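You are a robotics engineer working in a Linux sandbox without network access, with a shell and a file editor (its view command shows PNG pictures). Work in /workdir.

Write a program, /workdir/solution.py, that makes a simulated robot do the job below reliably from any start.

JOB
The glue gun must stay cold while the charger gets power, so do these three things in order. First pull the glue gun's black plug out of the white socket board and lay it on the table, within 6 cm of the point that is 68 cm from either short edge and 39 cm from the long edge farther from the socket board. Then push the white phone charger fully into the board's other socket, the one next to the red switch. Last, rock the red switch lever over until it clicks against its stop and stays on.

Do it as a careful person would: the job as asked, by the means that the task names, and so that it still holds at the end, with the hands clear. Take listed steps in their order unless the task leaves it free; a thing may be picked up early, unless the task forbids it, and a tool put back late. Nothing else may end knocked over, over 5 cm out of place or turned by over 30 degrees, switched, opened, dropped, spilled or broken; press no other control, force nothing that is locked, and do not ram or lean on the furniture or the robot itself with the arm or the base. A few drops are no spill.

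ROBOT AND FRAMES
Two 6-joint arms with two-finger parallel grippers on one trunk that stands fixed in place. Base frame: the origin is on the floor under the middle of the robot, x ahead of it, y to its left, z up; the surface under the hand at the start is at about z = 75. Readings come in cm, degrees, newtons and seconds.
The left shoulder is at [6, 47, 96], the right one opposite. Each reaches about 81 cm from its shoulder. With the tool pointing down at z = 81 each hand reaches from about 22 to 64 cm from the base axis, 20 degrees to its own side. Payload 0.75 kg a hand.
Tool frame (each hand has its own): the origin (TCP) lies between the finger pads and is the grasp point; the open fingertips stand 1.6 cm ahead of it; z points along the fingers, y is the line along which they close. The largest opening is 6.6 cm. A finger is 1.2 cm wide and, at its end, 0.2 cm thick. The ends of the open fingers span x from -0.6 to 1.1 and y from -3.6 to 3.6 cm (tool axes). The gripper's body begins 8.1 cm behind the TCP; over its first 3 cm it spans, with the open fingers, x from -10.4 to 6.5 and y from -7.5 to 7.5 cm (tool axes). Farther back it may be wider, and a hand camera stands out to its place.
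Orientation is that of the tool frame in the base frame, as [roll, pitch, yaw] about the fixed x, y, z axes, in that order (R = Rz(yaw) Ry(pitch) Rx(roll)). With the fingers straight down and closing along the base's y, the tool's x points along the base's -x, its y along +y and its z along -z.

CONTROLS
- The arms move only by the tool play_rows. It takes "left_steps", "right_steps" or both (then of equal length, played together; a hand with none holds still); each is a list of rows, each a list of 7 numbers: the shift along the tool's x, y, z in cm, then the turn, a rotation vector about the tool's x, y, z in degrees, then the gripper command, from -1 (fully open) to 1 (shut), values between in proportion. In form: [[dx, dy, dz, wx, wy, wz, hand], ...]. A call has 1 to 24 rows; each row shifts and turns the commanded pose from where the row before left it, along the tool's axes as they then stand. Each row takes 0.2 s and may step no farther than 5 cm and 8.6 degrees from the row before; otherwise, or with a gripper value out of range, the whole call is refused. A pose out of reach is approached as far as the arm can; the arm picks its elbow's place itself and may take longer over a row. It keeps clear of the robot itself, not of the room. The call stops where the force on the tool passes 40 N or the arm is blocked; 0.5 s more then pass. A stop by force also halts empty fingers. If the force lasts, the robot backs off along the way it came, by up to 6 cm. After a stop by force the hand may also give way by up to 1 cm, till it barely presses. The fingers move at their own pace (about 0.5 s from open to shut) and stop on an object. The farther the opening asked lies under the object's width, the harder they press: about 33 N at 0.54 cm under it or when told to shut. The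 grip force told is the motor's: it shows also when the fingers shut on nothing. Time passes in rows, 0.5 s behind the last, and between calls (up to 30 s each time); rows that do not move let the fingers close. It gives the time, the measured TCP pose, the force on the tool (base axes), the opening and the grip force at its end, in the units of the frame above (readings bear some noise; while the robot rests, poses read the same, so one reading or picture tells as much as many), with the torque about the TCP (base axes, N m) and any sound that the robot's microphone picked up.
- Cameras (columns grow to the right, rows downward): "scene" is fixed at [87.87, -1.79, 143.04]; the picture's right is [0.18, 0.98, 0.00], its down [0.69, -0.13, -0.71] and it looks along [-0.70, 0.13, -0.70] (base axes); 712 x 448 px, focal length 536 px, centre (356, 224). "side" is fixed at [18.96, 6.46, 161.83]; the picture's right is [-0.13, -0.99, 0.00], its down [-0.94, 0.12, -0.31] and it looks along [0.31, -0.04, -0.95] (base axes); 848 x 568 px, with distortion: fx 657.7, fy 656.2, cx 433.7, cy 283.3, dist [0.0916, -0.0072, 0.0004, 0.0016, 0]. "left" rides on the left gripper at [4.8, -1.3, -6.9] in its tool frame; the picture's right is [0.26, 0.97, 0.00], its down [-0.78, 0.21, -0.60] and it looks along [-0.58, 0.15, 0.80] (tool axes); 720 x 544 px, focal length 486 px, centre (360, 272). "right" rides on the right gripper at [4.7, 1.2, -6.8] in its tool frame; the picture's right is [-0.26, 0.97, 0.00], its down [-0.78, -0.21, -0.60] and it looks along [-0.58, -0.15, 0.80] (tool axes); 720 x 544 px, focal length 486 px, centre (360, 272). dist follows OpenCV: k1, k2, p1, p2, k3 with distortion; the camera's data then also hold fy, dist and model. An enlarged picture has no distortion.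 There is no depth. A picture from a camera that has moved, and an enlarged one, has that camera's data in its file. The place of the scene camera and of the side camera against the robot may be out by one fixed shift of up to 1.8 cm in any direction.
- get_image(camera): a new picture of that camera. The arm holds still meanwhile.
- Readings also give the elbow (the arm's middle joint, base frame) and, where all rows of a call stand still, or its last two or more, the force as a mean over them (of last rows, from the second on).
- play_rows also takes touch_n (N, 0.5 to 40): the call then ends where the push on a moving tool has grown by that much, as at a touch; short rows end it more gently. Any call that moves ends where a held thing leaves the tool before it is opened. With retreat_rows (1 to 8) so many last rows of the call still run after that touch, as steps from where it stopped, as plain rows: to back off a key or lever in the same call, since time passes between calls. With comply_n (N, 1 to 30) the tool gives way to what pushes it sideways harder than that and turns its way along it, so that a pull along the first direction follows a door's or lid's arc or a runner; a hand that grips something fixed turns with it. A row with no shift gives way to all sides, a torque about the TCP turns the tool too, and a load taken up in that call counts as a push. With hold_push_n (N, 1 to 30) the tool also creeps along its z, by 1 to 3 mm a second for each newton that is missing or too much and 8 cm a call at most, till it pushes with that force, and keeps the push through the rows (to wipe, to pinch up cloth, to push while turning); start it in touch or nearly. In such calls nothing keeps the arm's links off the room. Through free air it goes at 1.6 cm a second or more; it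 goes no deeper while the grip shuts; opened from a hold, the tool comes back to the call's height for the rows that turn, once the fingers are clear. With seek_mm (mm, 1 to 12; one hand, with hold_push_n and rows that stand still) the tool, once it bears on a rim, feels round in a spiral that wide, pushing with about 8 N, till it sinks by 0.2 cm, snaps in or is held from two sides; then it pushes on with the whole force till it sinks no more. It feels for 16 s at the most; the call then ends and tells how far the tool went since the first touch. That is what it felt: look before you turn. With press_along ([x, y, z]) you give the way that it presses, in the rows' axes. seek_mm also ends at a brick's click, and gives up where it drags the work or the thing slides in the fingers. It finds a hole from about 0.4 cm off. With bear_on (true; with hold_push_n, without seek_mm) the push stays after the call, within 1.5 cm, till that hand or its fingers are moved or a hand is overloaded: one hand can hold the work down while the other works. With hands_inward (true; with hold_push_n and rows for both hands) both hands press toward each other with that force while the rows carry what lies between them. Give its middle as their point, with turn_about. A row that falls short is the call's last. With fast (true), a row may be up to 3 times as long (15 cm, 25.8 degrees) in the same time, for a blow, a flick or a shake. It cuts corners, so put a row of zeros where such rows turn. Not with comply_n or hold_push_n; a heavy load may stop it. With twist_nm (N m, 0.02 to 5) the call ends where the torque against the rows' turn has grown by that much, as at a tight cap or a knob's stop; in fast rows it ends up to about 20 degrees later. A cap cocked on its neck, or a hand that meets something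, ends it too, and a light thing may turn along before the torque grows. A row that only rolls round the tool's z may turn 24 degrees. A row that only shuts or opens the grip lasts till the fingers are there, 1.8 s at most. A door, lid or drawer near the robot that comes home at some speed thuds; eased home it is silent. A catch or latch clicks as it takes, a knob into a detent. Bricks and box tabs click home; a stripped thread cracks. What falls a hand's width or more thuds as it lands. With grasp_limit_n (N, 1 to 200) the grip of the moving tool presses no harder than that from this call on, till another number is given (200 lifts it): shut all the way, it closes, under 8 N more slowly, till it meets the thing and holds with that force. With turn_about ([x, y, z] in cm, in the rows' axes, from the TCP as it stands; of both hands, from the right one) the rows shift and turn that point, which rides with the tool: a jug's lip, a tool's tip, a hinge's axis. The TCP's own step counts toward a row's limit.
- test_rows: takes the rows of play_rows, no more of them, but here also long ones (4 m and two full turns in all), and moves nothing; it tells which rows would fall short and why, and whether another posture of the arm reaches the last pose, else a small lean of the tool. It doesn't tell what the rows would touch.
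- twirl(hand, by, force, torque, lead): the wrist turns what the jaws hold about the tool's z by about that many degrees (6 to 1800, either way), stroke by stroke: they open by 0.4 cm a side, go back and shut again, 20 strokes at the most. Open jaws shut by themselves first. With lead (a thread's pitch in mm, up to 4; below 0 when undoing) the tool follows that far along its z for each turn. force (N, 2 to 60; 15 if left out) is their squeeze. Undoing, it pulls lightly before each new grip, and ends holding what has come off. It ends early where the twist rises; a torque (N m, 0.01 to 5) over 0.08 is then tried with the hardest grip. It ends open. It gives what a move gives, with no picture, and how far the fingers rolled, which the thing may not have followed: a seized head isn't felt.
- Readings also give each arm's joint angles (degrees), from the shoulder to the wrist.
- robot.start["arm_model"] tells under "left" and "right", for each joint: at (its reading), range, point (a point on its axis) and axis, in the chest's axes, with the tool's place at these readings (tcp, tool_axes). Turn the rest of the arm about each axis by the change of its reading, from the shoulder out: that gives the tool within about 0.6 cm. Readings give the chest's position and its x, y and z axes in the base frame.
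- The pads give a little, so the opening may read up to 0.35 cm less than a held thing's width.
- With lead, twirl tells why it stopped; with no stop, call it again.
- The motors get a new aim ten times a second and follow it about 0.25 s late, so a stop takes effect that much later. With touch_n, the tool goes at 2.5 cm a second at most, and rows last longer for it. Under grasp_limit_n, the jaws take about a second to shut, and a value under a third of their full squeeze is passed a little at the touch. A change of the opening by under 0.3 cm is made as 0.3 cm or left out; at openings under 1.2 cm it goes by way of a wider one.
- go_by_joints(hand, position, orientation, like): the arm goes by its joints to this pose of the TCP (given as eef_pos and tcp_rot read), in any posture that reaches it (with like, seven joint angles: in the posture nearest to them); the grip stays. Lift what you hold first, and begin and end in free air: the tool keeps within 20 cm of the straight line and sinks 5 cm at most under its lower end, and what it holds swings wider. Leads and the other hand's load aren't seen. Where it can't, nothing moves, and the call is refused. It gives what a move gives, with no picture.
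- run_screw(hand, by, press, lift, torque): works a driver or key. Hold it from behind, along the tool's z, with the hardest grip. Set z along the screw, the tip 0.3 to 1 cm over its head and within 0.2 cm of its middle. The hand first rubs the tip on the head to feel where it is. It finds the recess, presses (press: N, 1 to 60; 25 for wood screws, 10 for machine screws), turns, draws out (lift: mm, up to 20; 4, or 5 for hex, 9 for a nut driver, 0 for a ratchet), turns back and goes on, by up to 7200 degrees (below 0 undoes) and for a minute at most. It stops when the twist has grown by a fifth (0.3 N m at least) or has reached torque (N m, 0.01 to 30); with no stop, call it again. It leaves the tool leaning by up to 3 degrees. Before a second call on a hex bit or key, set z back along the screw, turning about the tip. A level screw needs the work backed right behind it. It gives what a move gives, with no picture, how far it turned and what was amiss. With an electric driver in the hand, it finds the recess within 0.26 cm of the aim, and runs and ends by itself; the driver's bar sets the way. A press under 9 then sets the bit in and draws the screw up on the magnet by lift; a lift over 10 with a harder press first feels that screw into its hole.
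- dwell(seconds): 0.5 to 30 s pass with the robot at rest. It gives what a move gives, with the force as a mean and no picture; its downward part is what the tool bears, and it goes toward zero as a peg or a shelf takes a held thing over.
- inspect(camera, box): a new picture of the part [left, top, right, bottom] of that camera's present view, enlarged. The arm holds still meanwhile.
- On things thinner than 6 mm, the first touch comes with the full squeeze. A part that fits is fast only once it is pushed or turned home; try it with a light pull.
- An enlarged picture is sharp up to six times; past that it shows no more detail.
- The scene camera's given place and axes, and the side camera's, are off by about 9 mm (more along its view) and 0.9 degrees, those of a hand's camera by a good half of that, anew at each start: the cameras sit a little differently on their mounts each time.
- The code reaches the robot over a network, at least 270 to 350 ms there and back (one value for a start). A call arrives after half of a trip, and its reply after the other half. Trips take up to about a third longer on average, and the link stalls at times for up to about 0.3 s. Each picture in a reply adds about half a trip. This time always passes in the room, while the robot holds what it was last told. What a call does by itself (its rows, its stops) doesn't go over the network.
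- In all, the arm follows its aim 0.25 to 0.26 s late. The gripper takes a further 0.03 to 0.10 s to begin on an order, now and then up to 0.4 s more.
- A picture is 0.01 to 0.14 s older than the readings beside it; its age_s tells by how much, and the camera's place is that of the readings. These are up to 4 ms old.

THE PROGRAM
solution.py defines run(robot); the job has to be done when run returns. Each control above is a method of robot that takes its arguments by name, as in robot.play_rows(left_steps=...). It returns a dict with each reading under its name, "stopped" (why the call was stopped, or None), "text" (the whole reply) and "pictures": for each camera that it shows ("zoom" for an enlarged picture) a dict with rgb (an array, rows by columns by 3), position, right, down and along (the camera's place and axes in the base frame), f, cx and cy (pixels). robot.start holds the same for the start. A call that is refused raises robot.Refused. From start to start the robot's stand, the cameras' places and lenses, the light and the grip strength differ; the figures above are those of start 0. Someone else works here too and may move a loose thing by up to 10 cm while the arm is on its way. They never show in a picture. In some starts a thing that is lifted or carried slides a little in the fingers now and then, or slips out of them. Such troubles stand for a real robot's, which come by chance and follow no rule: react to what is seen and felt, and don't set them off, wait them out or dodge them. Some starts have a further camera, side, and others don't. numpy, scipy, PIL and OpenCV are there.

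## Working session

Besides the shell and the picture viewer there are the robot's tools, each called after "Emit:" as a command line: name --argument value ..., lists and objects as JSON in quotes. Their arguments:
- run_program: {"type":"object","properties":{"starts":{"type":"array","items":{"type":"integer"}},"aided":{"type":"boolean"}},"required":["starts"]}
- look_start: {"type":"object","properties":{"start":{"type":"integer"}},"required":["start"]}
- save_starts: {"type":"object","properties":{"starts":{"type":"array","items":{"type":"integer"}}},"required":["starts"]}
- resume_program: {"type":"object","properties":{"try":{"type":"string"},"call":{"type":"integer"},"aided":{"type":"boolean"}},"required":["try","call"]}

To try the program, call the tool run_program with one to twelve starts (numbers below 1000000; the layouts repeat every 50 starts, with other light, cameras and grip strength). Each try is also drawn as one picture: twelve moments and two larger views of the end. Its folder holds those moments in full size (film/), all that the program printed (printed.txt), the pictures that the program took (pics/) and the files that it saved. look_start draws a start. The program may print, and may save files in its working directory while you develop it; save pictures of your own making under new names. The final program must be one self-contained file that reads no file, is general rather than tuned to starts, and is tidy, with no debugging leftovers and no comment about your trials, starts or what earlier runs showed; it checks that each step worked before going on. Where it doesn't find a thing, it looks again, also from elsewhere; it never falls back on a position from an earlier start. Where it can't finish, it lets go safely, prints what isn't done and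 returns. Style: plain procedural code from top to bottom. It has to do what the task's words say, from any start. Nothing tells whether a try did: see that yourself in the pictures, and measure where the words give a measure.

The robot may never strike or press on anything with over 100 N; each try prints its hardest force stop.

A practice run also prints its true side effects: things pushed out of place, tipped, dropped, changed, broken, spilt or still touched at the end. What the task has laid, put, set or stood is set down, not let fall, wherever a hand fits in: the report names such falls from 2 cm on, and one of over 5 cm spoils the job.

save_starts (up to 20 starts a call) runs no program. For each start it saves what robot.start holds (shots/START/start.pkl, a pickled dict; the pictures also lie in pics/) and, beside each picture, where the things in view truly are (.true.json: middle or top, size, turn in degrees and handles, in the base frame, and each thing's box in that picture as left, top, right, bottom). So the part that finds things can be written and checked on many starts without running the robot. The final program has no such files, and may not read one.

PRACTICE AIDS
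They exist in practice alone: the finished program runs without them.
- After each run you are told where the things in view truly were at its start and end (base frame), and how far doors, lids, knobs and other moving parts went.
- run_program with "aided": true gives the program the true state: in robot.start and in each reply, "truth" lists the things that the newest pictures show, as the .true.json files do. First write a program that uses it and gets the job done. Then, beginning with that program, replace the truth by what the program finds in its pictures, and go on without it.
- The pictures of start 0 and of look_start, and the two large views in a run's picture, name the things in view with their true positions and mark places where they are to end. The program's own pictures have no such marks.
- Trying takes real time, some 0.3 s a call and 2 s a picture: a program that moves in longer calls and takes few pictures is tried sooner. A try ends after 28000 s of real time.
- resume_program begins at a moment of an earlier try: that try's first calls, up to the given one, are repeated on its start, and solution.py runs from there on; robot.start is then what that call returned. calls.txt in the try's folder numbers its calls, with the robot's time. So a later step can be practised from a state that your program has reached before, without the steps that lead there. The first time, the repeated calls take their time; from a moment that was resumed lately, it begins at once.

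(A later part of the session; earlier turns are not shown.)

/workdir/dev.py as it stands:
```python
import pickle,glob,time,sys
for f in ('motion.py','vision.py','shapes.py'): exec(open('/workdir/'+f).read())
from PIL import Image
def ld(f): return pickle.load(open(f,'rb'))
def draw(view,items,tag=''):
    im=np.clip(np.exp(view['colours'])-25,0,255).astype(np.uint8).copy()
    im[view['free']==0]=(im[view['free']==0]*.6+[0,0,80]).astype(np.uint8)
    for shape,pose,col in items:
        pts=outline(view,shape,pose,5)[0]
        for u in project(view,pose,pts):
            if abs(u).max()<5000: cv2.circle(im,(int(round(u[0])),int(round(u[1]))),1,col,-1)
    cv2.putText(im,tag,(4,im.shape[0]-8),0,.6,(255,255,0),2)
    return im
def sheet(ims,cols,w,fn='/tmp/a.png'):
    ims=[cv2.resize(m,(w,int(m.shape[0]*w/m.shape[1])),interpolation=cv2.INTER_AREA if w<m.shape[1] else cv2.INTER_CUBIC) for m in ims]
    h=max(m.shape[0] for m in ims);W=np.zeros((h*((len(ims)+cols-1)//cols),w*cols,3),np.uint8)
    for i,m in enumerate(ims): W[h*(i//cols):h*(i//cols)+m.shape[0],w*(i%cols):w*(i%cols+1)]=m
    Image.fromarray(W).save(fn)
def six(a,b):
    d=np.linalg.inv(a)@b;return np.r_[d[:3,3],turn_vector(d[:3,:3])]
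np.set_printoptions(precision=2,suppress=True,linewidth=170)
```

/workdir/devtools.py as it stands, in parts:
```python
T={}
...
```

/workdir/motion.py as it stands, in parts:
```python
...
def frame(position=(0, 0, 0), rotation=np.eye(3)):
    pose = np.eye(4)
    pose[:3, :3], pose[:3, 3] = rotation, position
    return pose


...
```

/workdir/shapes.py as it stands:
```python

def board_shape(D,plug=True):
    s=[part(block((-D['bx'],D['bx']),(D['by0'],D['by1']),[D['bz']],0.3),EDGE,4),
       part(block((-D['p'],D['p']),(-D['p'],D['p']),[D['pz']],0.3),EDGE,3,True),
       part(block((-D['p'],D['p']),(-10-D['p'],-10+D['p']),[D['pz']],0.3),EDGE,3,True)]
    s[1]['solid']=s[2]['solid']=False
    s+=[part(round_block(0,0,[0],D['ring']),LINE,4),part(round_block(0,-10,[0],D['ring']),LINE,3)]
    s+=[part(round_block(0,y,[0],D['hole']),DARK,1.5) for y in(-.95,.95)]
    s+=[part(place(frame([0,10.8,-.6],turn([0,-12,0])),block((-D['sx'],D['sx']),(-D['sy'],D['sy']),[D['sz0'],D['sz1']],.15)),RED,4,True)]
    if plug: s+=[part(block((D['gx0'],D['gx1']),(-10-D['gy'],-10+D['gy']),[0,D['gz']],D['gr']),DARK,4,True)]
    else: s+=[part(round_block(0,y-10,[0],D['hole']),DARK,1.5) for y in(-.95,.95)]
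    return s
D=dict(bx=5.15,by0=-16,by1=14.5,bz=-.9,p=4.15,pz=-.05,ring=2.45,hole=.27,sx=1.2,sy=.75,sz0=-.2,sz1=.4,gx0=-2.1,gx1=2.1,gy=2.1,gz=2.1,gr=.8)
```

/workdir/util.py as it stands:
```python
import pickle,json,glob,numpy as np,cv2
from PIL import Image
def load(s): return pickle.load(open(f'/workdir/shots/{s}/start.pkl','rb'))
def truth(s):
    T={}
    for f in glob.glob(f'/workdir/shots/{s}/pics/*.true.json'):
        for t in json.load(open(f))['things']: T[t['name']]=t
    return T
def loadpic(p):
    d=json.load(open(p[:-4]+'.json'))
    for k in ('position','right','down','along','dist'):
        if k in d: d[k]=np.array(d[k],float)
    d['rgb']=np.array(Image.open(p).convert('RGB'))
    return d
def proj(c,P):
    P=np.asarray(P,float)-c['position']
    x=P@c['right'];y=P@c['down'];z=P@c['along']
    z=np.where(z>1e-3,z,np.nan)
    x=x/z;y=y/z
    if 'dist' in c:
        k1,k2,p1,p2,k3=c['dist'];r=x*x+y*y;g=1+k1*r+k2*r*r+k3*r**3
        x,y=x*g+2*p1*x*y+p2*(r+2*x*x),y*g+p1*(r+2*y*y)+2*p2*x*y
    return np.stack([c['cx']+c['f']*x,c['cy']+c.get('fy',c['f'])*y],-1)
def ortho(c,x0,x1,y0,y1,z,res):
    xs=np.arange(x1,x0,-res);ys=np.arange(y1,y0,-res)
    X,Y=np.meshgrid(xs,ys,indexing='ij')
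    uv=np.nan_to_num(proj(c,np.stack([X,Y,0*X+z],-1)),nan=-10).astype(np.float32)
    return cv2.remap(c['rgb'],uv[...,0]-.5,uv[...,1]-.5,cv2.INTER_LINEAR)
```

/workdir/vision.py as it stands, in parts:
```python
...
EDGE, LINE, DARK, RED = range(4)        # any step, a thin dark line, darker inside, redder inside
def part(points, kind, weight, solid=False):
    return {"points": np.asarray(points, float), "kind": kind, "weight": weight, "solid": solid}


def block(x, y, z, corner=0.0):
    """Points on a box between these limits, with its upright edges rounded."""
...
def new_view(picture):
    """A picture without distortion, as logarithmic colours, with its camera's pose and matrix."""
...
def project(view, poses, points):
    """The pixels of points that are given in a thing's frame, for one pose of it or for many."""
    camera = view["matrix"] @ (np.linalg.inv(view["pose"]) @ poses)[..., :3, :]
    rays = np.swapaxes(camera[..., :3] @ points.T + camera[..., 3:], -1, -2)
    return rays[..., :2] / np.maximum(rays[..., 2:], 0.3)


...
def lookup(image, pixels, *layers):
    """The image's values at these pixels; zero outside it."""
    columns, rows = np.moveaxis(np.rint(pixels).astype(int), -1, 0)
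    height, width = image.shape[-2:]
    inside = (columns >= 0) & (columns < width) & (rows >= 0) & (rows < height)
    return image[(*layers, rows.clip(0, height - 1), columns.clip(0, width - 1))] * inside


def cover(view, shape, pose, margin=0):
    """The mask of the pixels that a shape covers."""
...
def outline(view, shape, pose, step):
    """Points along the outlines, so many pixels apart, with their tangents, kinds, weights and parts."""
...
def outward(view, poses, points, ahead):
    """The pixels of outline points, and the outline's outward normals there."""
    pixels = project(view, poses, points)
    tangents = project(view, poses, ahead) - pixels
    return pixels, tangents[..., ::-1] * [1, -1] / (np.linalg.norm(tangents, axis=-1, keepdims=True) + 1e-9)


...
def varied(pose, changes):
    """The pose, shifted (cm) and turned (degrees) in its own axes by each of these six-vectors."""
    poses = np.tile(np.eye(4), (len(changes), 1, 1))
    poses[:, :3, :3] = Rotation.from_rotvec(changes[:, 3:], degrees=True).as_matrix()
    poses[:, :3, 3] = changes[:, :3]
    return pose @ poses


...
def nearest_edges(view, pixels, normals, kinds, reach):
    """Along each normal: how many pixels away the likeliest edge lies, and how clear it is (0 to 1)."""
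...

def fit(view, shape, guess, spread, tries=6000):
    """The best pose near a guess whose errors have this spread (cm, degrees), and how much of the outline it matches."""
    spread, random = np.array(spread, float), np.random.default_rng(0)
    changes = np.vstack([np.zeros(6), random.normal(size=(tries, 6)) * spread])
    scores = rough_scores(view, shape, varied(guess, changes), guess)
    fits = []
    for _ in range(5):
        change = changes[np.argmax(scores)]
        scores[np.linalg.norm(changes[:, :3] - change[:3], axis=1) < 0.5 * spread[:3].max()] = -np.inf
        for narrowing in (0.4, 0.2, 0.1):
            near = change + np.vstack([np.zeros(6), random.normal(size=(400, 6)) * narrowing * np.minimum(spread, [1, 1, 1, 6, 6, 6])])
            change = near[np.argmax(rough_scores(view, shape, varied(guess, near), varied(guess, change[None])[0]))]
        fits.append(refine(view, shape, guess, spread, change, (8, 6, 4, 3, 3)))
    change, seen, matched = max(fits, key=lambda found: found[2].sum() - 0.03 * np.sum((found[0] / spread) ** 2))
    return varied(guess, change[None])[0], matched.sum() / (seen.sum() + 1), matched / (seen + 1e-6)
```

View /tmp/a.png

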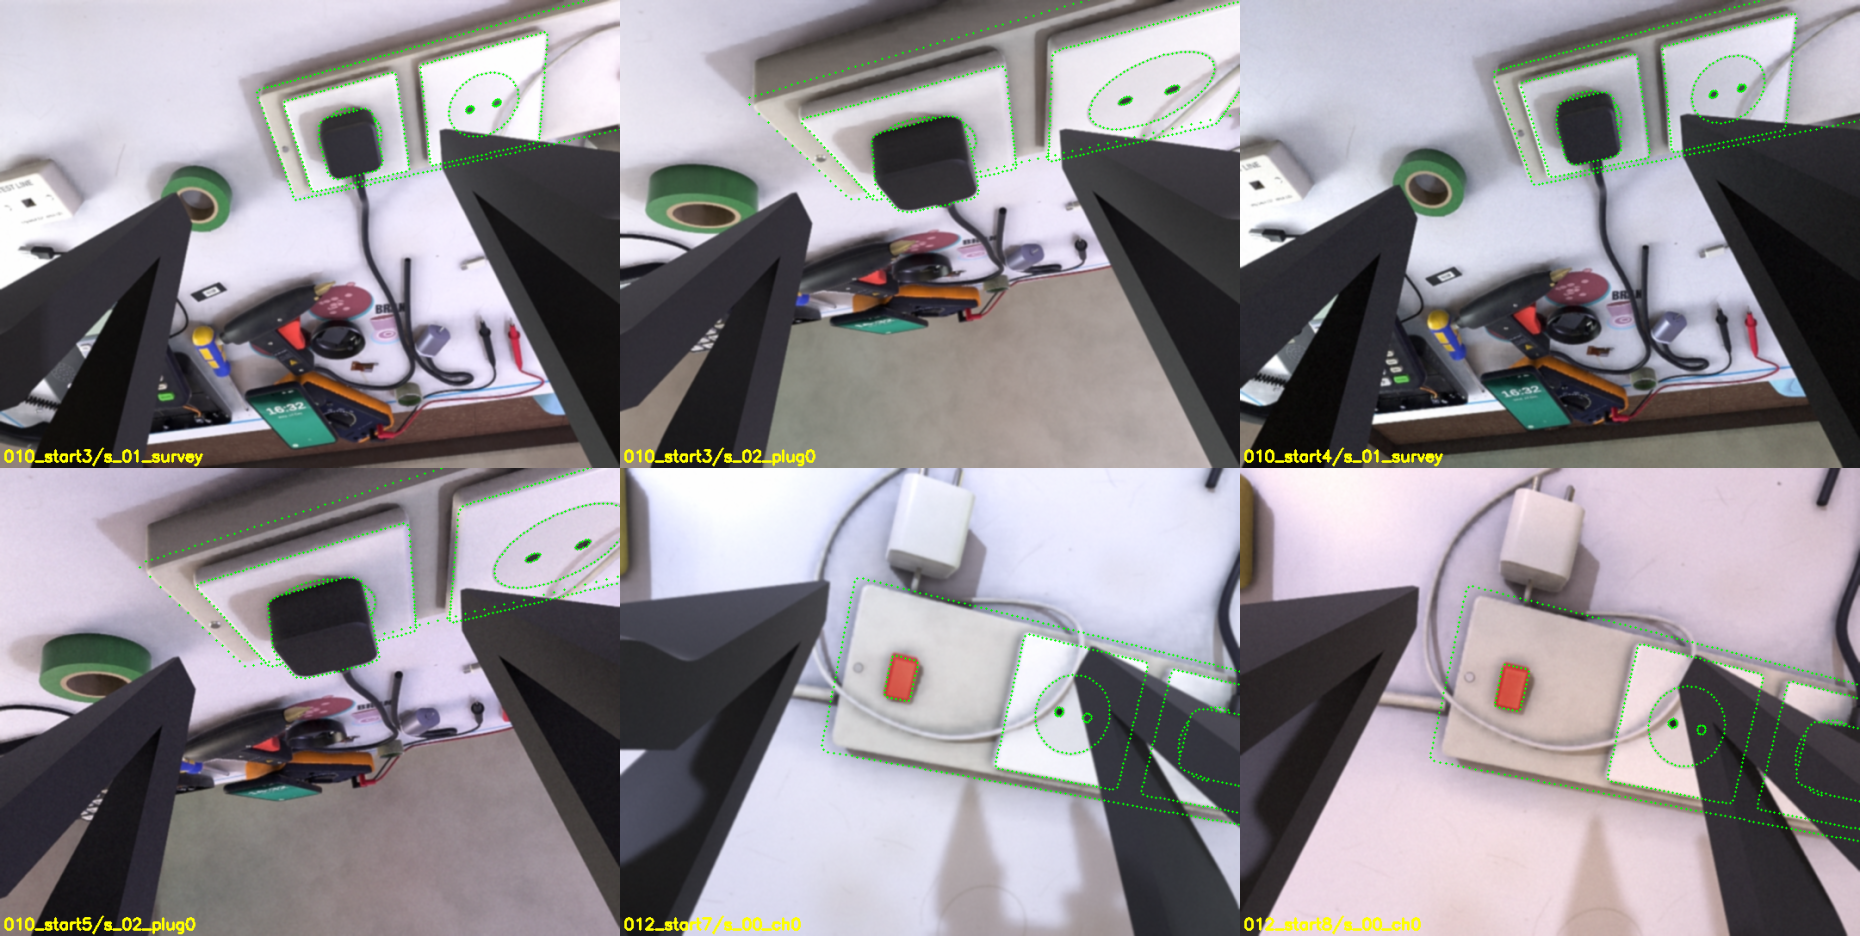

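```bash
cd /workdir && cat >> shapes.py <<'E'

def finger_shape(F,w):
    one=np.vstack([block((F['xa'],F['xb']),(w/2+F['g'],w/2+F['t']),[1.6]),block((F['xc'],F['xd']),(w/2+F['e0'],w/2+F['e1']),[-2])])
    return [part(one*[1,s,1],DARK,8) for s in(1,-1)]
F=dict(xa=-.6,xb=.6,g=0,t=.2,xc=-1.3,xd=1.3,e0=0,e1=1.2)
E
cat > t2.py <<'E'
exec(open('dev.py').read())
import util
ims=[]
for s in (0,1,2):
  d=util.load(s)
  for side in ('left','right'):
    v=new_view(d['pictures'][side]);R=frame(d[side+'_eef_pos'],Rotation.from_euler('xyz',d[side+'_tcp_rot'],degrees=True).as_matrix())
    print(six(R,v['pose'])[:3],v['matrix'][0,0],[k for k in d['pictures'][side] if k!='rgb'])
    v['colours']=v['colours']*.5+2.8
    ims.append(draw(v,[(finger_shape(F,d[side+'_width']),R,(0,255,0))],f'{s} {side}'))
sheet(ims,3,620)
E
python3 t2.py
```

```text
[ 4.78 -1.27 -6.89] 485.7 ['position', 'right', 'down', 'along', 'f', 'cx', 'cy', 'age_s']
[ 4.62  1.31 -6.78] 485.7 ['position', 'right', 'down', 'along', 'f', 'cx', 'cy', 'age_s']
[ 4.76 -1.29 -6.87] 485.7 ['position', 'right', 'down', 'along', 'f', 'cx', 'cy', 'age_s']
[ 4.73  1.39 -6.95] 485.7 ['position', 'right', 'down', 'along', 'f', 'cx', 'cy', 'age_s']
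[ 4.77 -1.27 -6.89] 485.7 ['position', 'right', 'down', 'along', 'f', 'cx', 'cy', 'age_s']
[ 4.69  1.37 -6.94] 485.7 ['position', 'right', 'down', 'along', 'f', 'cx', 'cy', 'age_s']
```

View /tmp/a.png

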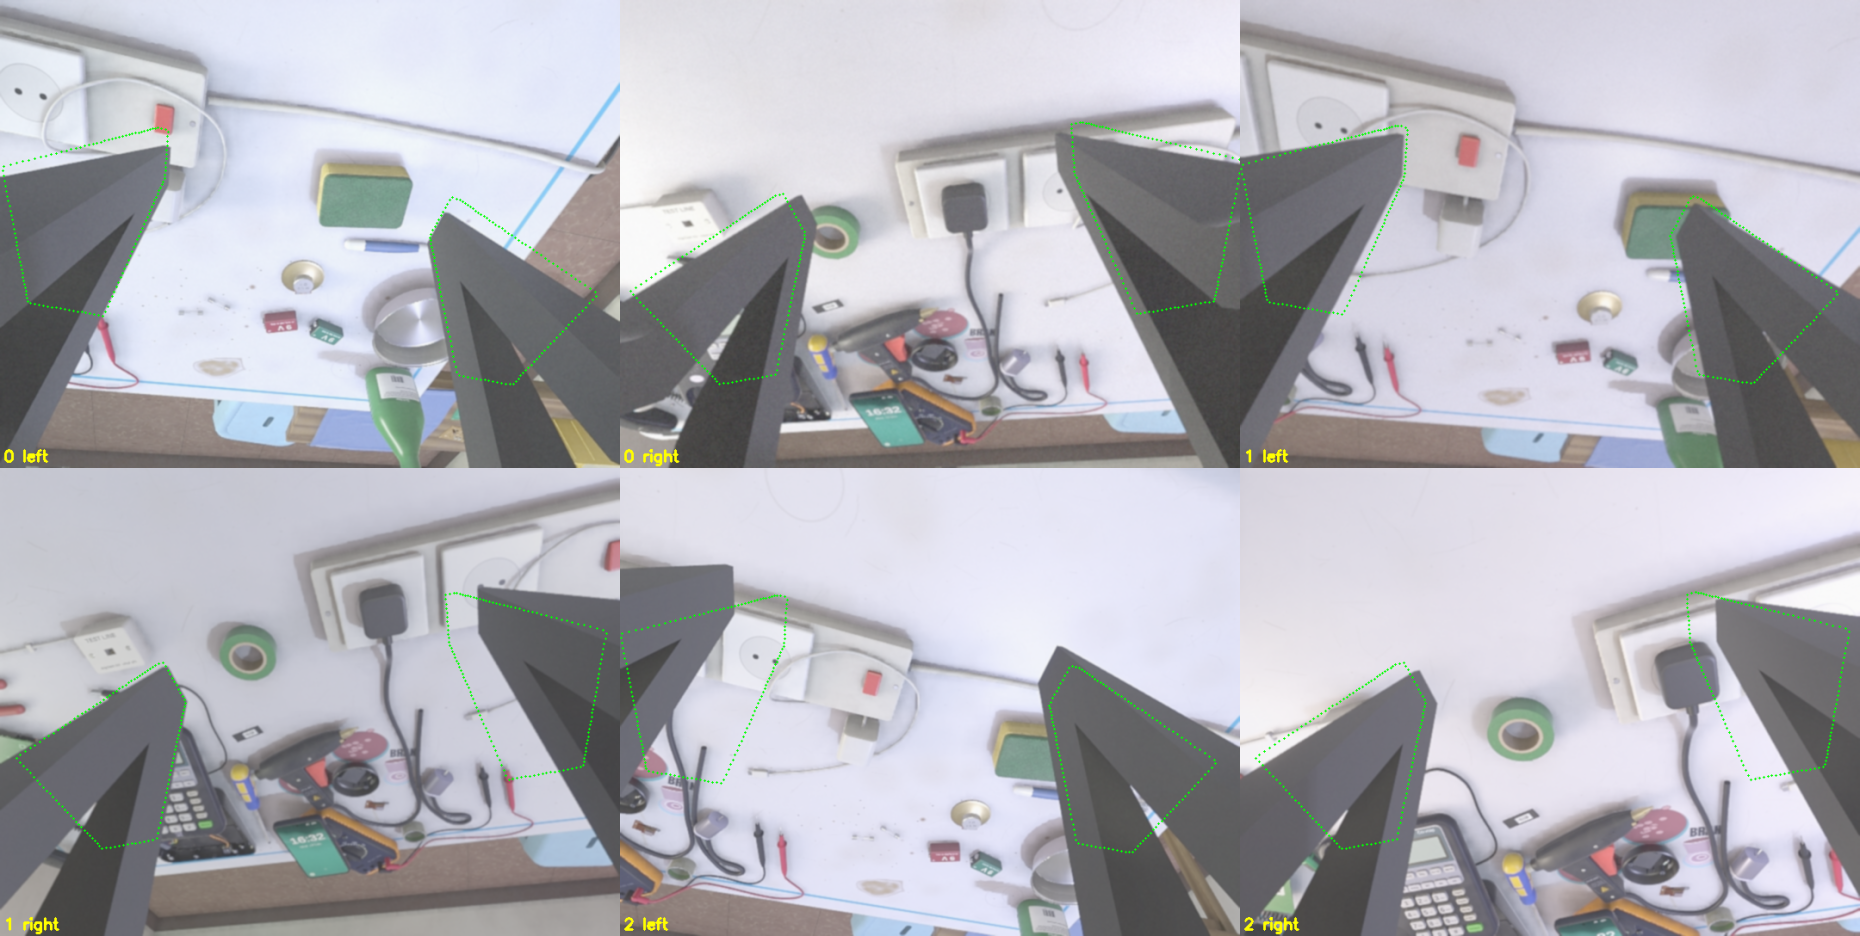

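```bash
cd /workdir && cat >> dev.py <<'E'
def sdist(view,piece,pose,px):
    c=project(view,pose,piece['points']);h=c[cv2.convexHull(c.astype(np.float32),returnPoints=False)[:,0]]
    t=np.roll(h,-1,0)-h;l=np.linalg.norm(t,axis=1);k=l>1e-4;n=t[k][:,::-1]*[1,-1]/l[k,None]
    return ((px[:,None]-h[k])*n).sum(-1).max(1)
def bundle(items,P,free,reaches=(8,8,6,4,3,3,3),prior=.3):
    # items: dict(view,guess,spread,change,shape=fn(P))
    P=dict(P);P0=dict(P)
    for reach in reaches:
        H=np.eye(len(free))/prior**2;g=np.array([(P0[k]-P[k])/prior**2 for k in free]);back=[];rs=[]
        for it in items:
            v=it['view'];S=it['shape'](P);pose=varied(it['guess'],it['change'][None])[0]
            pts,ah,kinds,w,parts=outline(v,S,pose,4);px,n=outward(v,pose,pts,ah);off,cl=nearest_edges(v,px,n,kinds,reach)
            e=px+n*off[:,None]
            def res(S,ch):
                pose=varied(it['guess'],ch[None])[0];r=np.zeros(len(e))
                for k in np.unique(parts): r[parts==k]=sdist(v,S[k],pose,e[parts==k])
                return r
            r=res(S,it['change']);tr=10*w*cl/(1+(r/(.35*reach))**2)**2
            A=np.array([(res(S,it['change']+.005*np.eye(6)[i])-r)/.005 for i in range(6)])
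            B=np.array([(res(it['shape']({**P,k:P[k]+.005}),it['change'])-r)/.005 for k in free])
            sp=np.array(it['spread'],float);Hi=np.linalg.inv((A*tr)@A.T+np.diag(sp**-2));gi=-(A*tr)@r-it['change']/sp**2;C=(A*tr)@B.T
            H+=(B*tr)@B.T-C.T@Hi@C;g+=-(B*tr)@r-C.T@Hi@gi;back.append((Hi,gi,C));rs.append(np.sum(w*cl*np.exp(-(r/1.5)**2))/np.sum(w*lookup(v['free'],px)))
        dP=np.linalg.solve(H,g)
        for k,x in zip(free,dP): P[k]+=x
        for it,(Hi,gi,C) in zip(items,back): it['change']=it['change']+Hi@(gi-C@dP)
        print(reach,round(np.mean(rs),3),round(np.min(rs),3))
    print({k:round(float(x),3) for k,x in P.items()});print(dict(zip(free,np.sqrt(np.diag(np.linalg.inv(H))).round(3).tolist())))
    return P
def readpose(d,side): return frame(d[side+'_eef_pos'],Rotation.from_euler('xyz',d[side+'_tcp_rot'],degrees=True).as_matrix())
E
sed -i "s/\[-2\])\])/[-4.5])])/; s/^F=dict.*/F=dict(xa=-.6,xb=.6,g=0,t=.2,xc=-1.8,xd=1.8,e0=0,e1=2)/" shapes.py
cat > t2.py <<'E'
exec(open('dev.py').read())
import util
items=[]
for s in range(20):
  d=util.load(s)
  for side in ('left','right'):
    v=new_view(d['pictures'][side]);R=readpose(d,side);w=d[side+'_width'];sp=[.4,.4,.4,.4,.4,.4]
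    P,q,_=fit(v,finger_shape(F,w),R,sp,2000);del v['maps']
    items.append(dict(view=v,guess=R,spread=sp,change=six(R,P),shape=lambda F,w=w:finger_shape(F,w),side=side))
F=bundle(items,F,['xb','t','xc','xd','e0','e1'],(14,14,12,10,8,8,6,4,3,3,3),.5)
for side in('left','right'):
    c=np.array([i['change'] for i in items if i['side']==side]);print(c.mean(0),c.std(0))
sheet([draw(i['view'],[(i['shape'](F),varied(i['guess'],i['change'][None])[0],(0,255,0))]) for i in items[:6]],3,620)
E
python3 t2.py
```

```text
14 0.358 0.24
14 0.574 0.272
12 0.637 0.263
10 0.681 0.29
8 0.729 0.308
8 0.747 0.32
6 0.751 0.326
4 0.753 0.322
3 0.754 0.312
3 0.754 0.301
3 0.754 0.301
{'xa': -0.6, 'xb': 0.382, 'g': 0.0, 't': 0.176, 'xc': -2.616, 'xd': 1.701, 'e0': 0.517, 'e1': 2.595}
{'xb': 0.006, 't': 0.013, 'xc': 0.025, 'xd': 0.018, 'e0': 0.013, 'e1': 0.052}
[ 0.16  0.23  0.46 -0.29  0.02  0.21] [0.46 0.39 0.41 0.28 0.27 0.54]
[ 0.05 -0.26  0.48  0.15  0.02 -0.25] [0.38 0.43 0.49 0.39 0.31 0.56]
```

View /tmp/a.png

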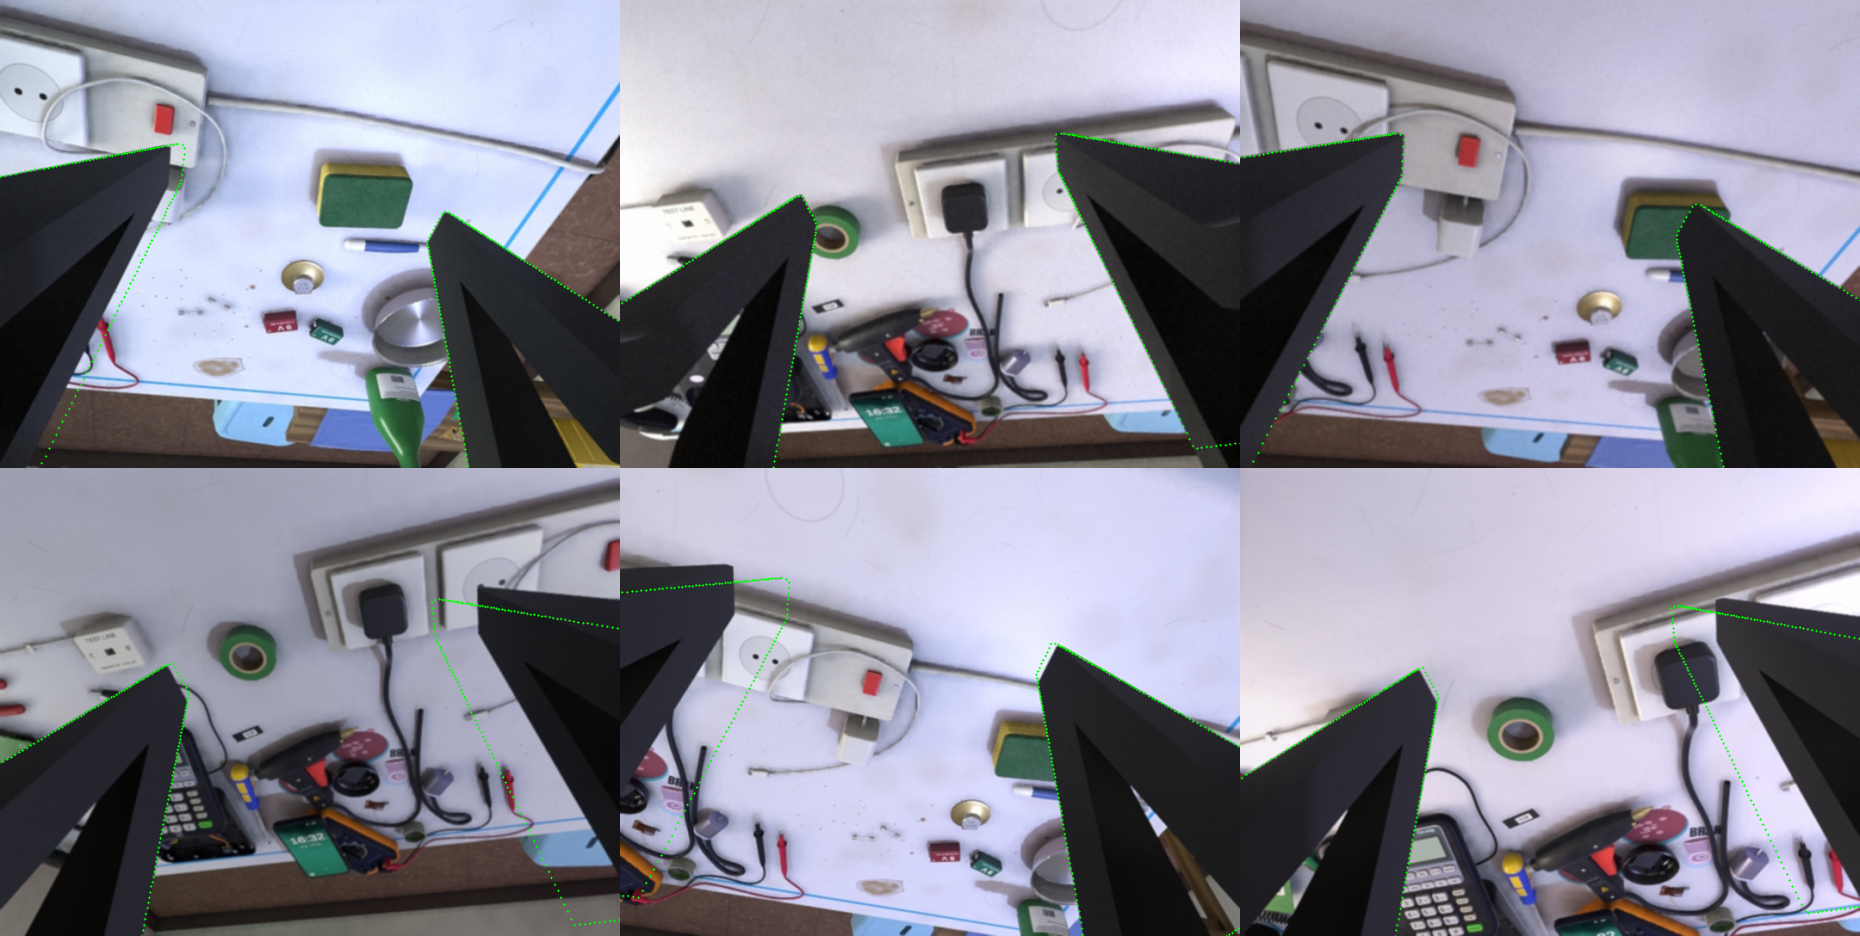

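```bash
cd /workdir && sed -i "s/^F=dict.*/F=dict(xa=-.55,xb=.45,g=0,t=.176,xc=-2.55,xd=1.75,e0=.5,e1=2.6,zt=1.6)/; s/,\[1.6\])/,[F['zt']])/; s/\[-4.5\]/[F['zt']-6.1]/" shapes.py && sed -i "s/range(20)/range(40)/; s/sp=\[.4,.4,.4,.4,.4,.4\]/sp=[.45,.45,.45,.4,.4,.4]/; s/,sp,2000)/,sp,6000)/; s/\['xb','t'/['xa','zt','xb','t'/; s/(14,14,12,10,8,8,6,4,3,3,3)/(10,8,6,4,3,3)/" t2.py && cat >> t2.py <<'E'
print(np.array([np.linalg.norm(i['change'][:3]) for i in items]))
E
time python3 t2.py
```

```text
10 0.91 0.668
8 0.918 0.665
6 0.919 0.668
4 0.919 0.671
3 0.919 0.675
3 0.919 0.687
{'xa': -0.293, 'xb': 0.692, 'g': 0.0, 't': 0.166, 'xc': -2.421, 'xd': 1.963, 'e0': 0.569, 'e1': 2.71, 'zt': 1.661}
{'xa': 0.049, 'zt': 0.05, 'xb': 0.049, 't': 0.008, 'xc': 0.053, 'xd': 0.051, 'e0': 0.01, 'e1': 0.037}
[ 0.03  0.01  0.07 -0.04  0.03  0.17] [0.42 0.36 0.51 0.3  0.28 0.27]
[-0.01  0.05 -0.07  0.03 -0.03 -0.09] [0.37 0.31 0.56 0.27 0.3  0.26]
[0.55 1.28 0.36 0.93 0.86 0.68 0.7  0.67 0.73 0.2  0.67 0.34 0.7  0.79 1.07 1.23 0.32 0.77 0.36 1.   0.39 0.79 0.84 0.59 0.62 0.7  0.76 0.67 0.86 1.4  0.34 0.36 0.53
 0.47 1.25 0.64 0.7  0.92 0.87 0.85 0.56 0.89 0.32 0.65 0.64 0.08 0.49 0.92 0.19 0.36 1.44 0.21 0.98 0.33 0.73 0.39 0.9  0.54 0.32 0.97 0.63 0.78 0.87 1.06 1.07 0.26
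 0.94 0.51 0.49 1.26 1.11 0.7  0.29 0.47 0.95 0.33 0.28 0.67 1.12 0.38]
real	1m7.593s
user	0m59.459s
sys	0m5.195s
```

View /tmp/a.png

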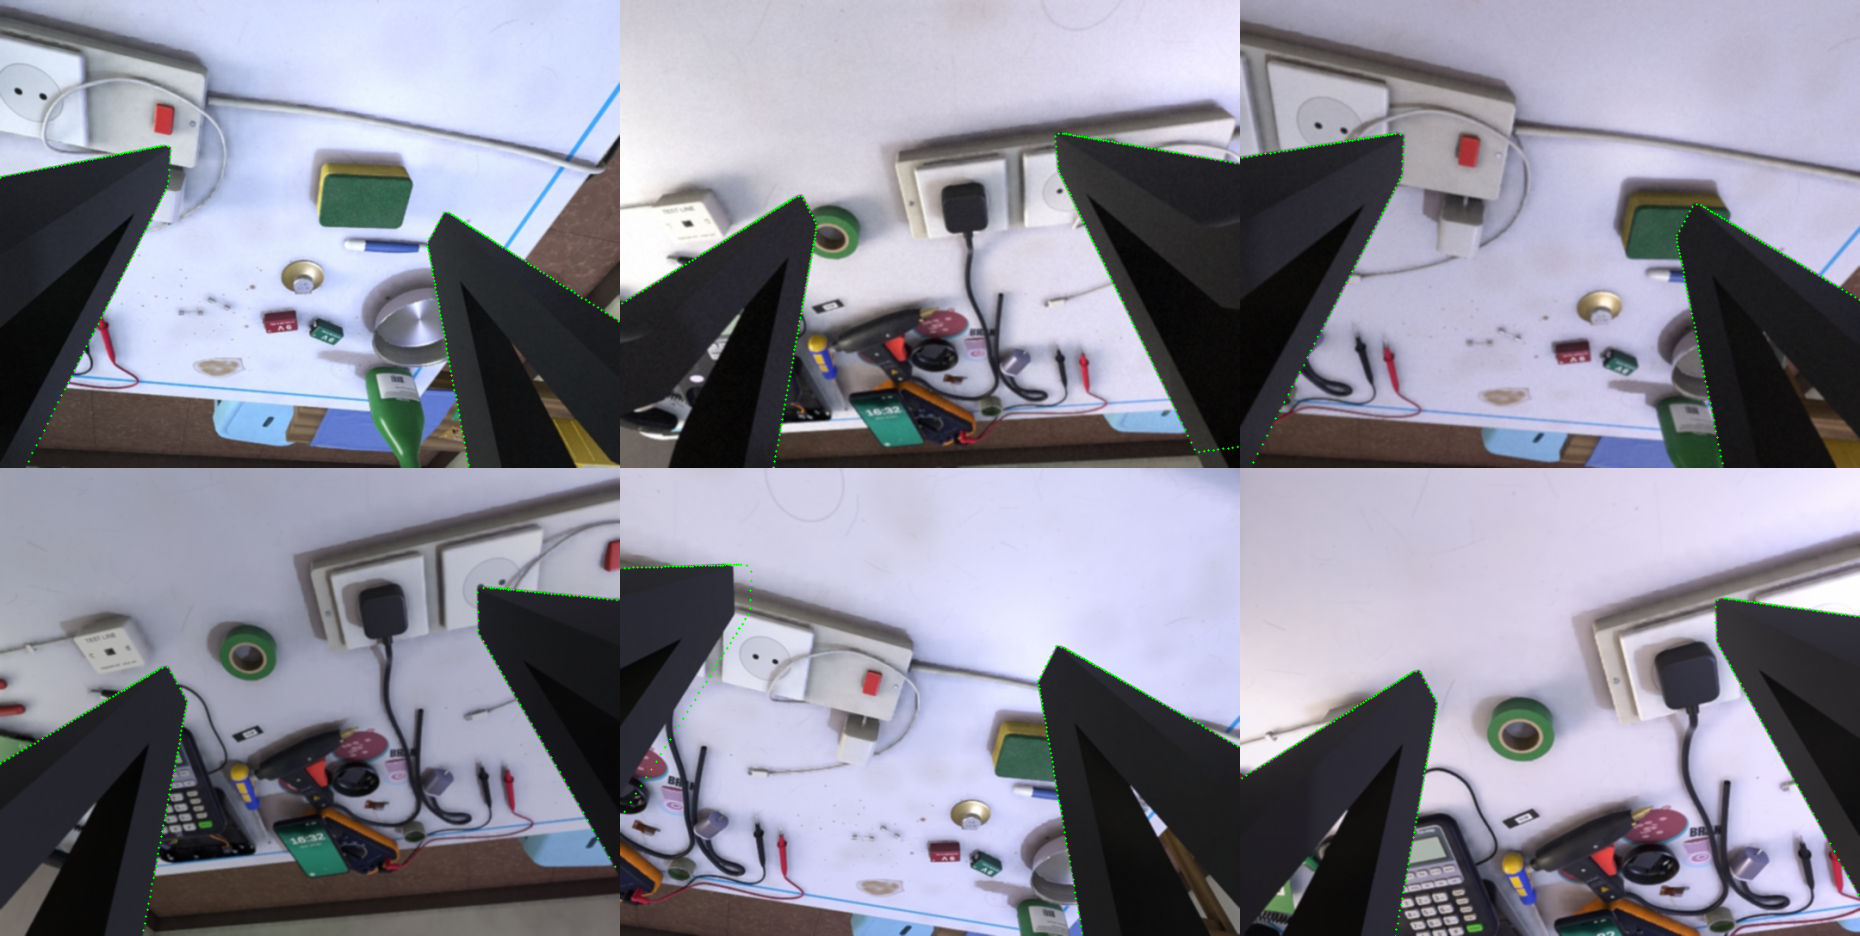

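```bash
cd /workdir && sed -i "s/^F=dict.*/F=dict(xa=-.3,xb=.69,g=0,t=.17,xc=-2.42,xd=1.96,e0=.57,e1=2.7,zt=1.6)/" shapes.py && python3 - <<'E'
s=open('vision.py').read()
s=s.replace("def fit(view, shape, guess, spread, tries=6000):","def fit(view, shape, guess, spread, tries=6000, reaches=(8, 6, 4, 3, 3)):").replace("change, (8, 6, 4, 3, 3)))","change, reaches))")
open('vision.py','w').write(s)
E
cat >> dev.py <<'E'
import os
MOUNTS=ld('/tmp/mounts.pkl') if os.path.exists('/tmp/mounts.pkl') else {}
def mount(start,side):
    if (start,side) not in MOUNTS:
        import util
        d=util.load(start);v=new_view(d['pictures'][side]);R=readpose(d,side)
        P,q,_=fit(v,finger_shape(F,d[side+'_width']),R,[.5,.5,.5,.3,.3,.3],3000,(40,25,15,8,4,3))
        MOUNTS[start,side]=(np.linalg.inv(R)@P,q);pickle.dump(MOUNTS,open('/tmp/mounts.pkl','wb'))
    return MOUNTS[start,side][0]
def snapview(f):
    d=ld(f);v=new_view(d['pic']);s=int(f.split('start')[1].split('/')[0])
    if d['cam'] in('left','right'):
        d['tool']=d['read']@mount(s,d['cam'])
        v['free']=1-cover(v,finger_shape(F,d['width']),d['tool'],5)
    d['B']=frame([46.5,d['T']['socket']['centre'][1],78.1])
    return d,v
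E
cat > t3.py <<'E'
exec(open('dev.py').read())
import util
for s in range(40):
    for side in('left','right'): mount(s,side)
print(np.sort([q for m,q in MOUNTS.values()])[:12])
items=[]
fs=[f for t in('survey','plug0','plug1') for f in sorted(glob.glob(f'runs/010*/s_*_{t}.pkl'))]+[f for t in('ch0','ch1') for f in sorted(glob.glob(f'runs/012*/s_*_{t}.pkl'))]
D.update(bx=5,by0=-15.8,by1=14.1)
sp=[2,2,1.5,3,3,3]
def add(v,B):
    P,q,parts=fit(v,board_shape(D),B,sp);del v['maps'];print(six(B,P),round(q,2))
    if q>.45: items.append(dict(view=v,guess=B,spread=sp,change=six(B,P),shape=board_shape))
for f in fs:
    d,v=snapview(f);add(v,d['B'])
for s in range(8):
    d=util.load(s);B=frame([46.5,util.truth(s)['socket']['centre'][1],78.1])
    for side in('left','right'):
        v=new_view(d['pictures'][side]);v['free']=1-cover(v,finger_shape(F,6.59),readpose(d,side)@mount(s,side),5);add(v,B)
v=new_view(util.loadpic('runs/003_start0/pics/001_zoom.png'));add(v,frame([46.5,6,78.1]))
D=bundle(items,D,list(D))
pickle.dump(D,open('/tmp/D.pkl','wb'))
sheet([draw(i['view'],[(i['shape'](D),varied(i['guess'],i['change'][None])[0],(0,255,0))]) for i in [items[k] for k in(0,3,7,10,13,-1)]],3,640)
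E
time python3 t3.py
```

```text
[0.7  0.74 0.75 0.75 0.76 0.76 0.76 0.76 0.77 0.77 0.78 0.78]
[ 1.01  0.99  0.06  1.65 -2.7   0.62] 0.71
[-0.33  0.85 -0.07  3.42 -1.45  0.46] 0.71
[ 0.57  1.25  0.23  1.03 -2.18  1.29] 0.71
[ 0.09  0.94  0.11  1.28 -1.85  1.69] 0.67
[-0.15 -0.25 -0.31  1.21  0.55 -0.68] 0.63
[-0.57  1.56  0.1   0.55 -1.6   2.9 ] 0.69
[ 0.1   0.72  0.06  1.43 -0.8   1.32] 0.57
[-0.03 -0.25 -0.11  2.12  0.45 -0.15] 0.64
[-0.57  1.27  0.06  0.66 -0.59  2.54] 0.55
[ 1.12 -0.76  1.36  1.13  4.04 -3.8 ] 0.62
[ 0.19 -0.21 -1.16  2.52 -1.54  0.4 ] 0.61
[-0.57  0.07 -0.55 -0.17  2.01 -0.41] 0.65
[ 0.44 -0.53 -0.06  0.51 -0.91 -3.88] 0.58
[-0.18 -0.53 -1.26  0.29  1.35  0.27] 0.54
[ 0.1   0.48 -0.14 -3.27  3.83  0.35] 0.62
[-0.35 -2.33  1.35 -3.85  0.42 -0.1 ] 0.8
[ 0.61 -1.68 -2.51  2.81  2.8  -5.02] 0.7
[-0.35 -0.98  0.9  -5.03  2.82 -0.66] 0.72
[-2.46  0.67  0.12  1.79  4.34 -1.  ] 0.71
[ 0.11 -1.    0.94 -0.04 -0.3  -3.  ] 0.77
[-0.03  1.3   0.69  0.34 -1.31  3.42] 0.62
[-0.76 -3.71  2.38 -4.83 -1.3   1.3 ] 0.76
[ 0.83  0.89  0.19  2.18 -2.28  0.82] 0.63
[-0.32  0.34 -1.32  2.91  1.67 -2.92] 0.7
[-0.67  1.18  0.13  2.17  0.32  0.4 ] 0.67
[ 0.17  1.51 -0.86  0.11  1.55 -2.07] 0.73
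[ 0.72  1.27  0.17  0.82 -2.04  1.14] 0.67
[-0.95  1.48 -1.01  3.17  0.79 -2.11] 0.75
[-0.44  0.57  0.21  3.74  1.31 -1.94] 0.7
[ 0.73  0.44 -0.83  0.93  0.98 -0.36] 0.7
[-1.73  0.    0.85  2.52  3.18 -3.46] 0.66
[-0.89 -1.39  1.49 -2.45  2.93  1.07] 0.61
8 0.72 0.611
8 0.767 0.619
6 0.785 0.622
4 0.808 0.648
3 0.834 0.625
3 0.849 0.618
3 0.859 0.626
{'bx': 4.789, 'by0': -15.97, 'by1': 13.971, 'bz': -0.978, 'p': 4.174, 'pz': -0.147, 'ring': 2.494, 'hole': 0.252, 'sx': 1.205, 'sy': 0.739, 'sz0': -0.319, 'sz1': 0.435, 'gx0': -2.189, 'gx1': 2.074, 'gy': 2.026, 'gz': 1.998, 'gr': 0.801}
{'bx': 0.006, 'by0': 0.013, 'by1': 0.01, 'bz': 0.009, 'p': 0.003, 'pz': 0.005, 'ring': 0.003, 'hole': 0.003, 'sx': 0.008, 'sy': 0.004, 'sz0': 0.028, 'sz1': 0.026, 'gx0': 0.007, 'gx1': 0.016, 'gy': 0.004, 'gz': 0.011, 'gr': 0.019}
real	1m44.667s
user	1m37.902s
sys	0m7.370s
```

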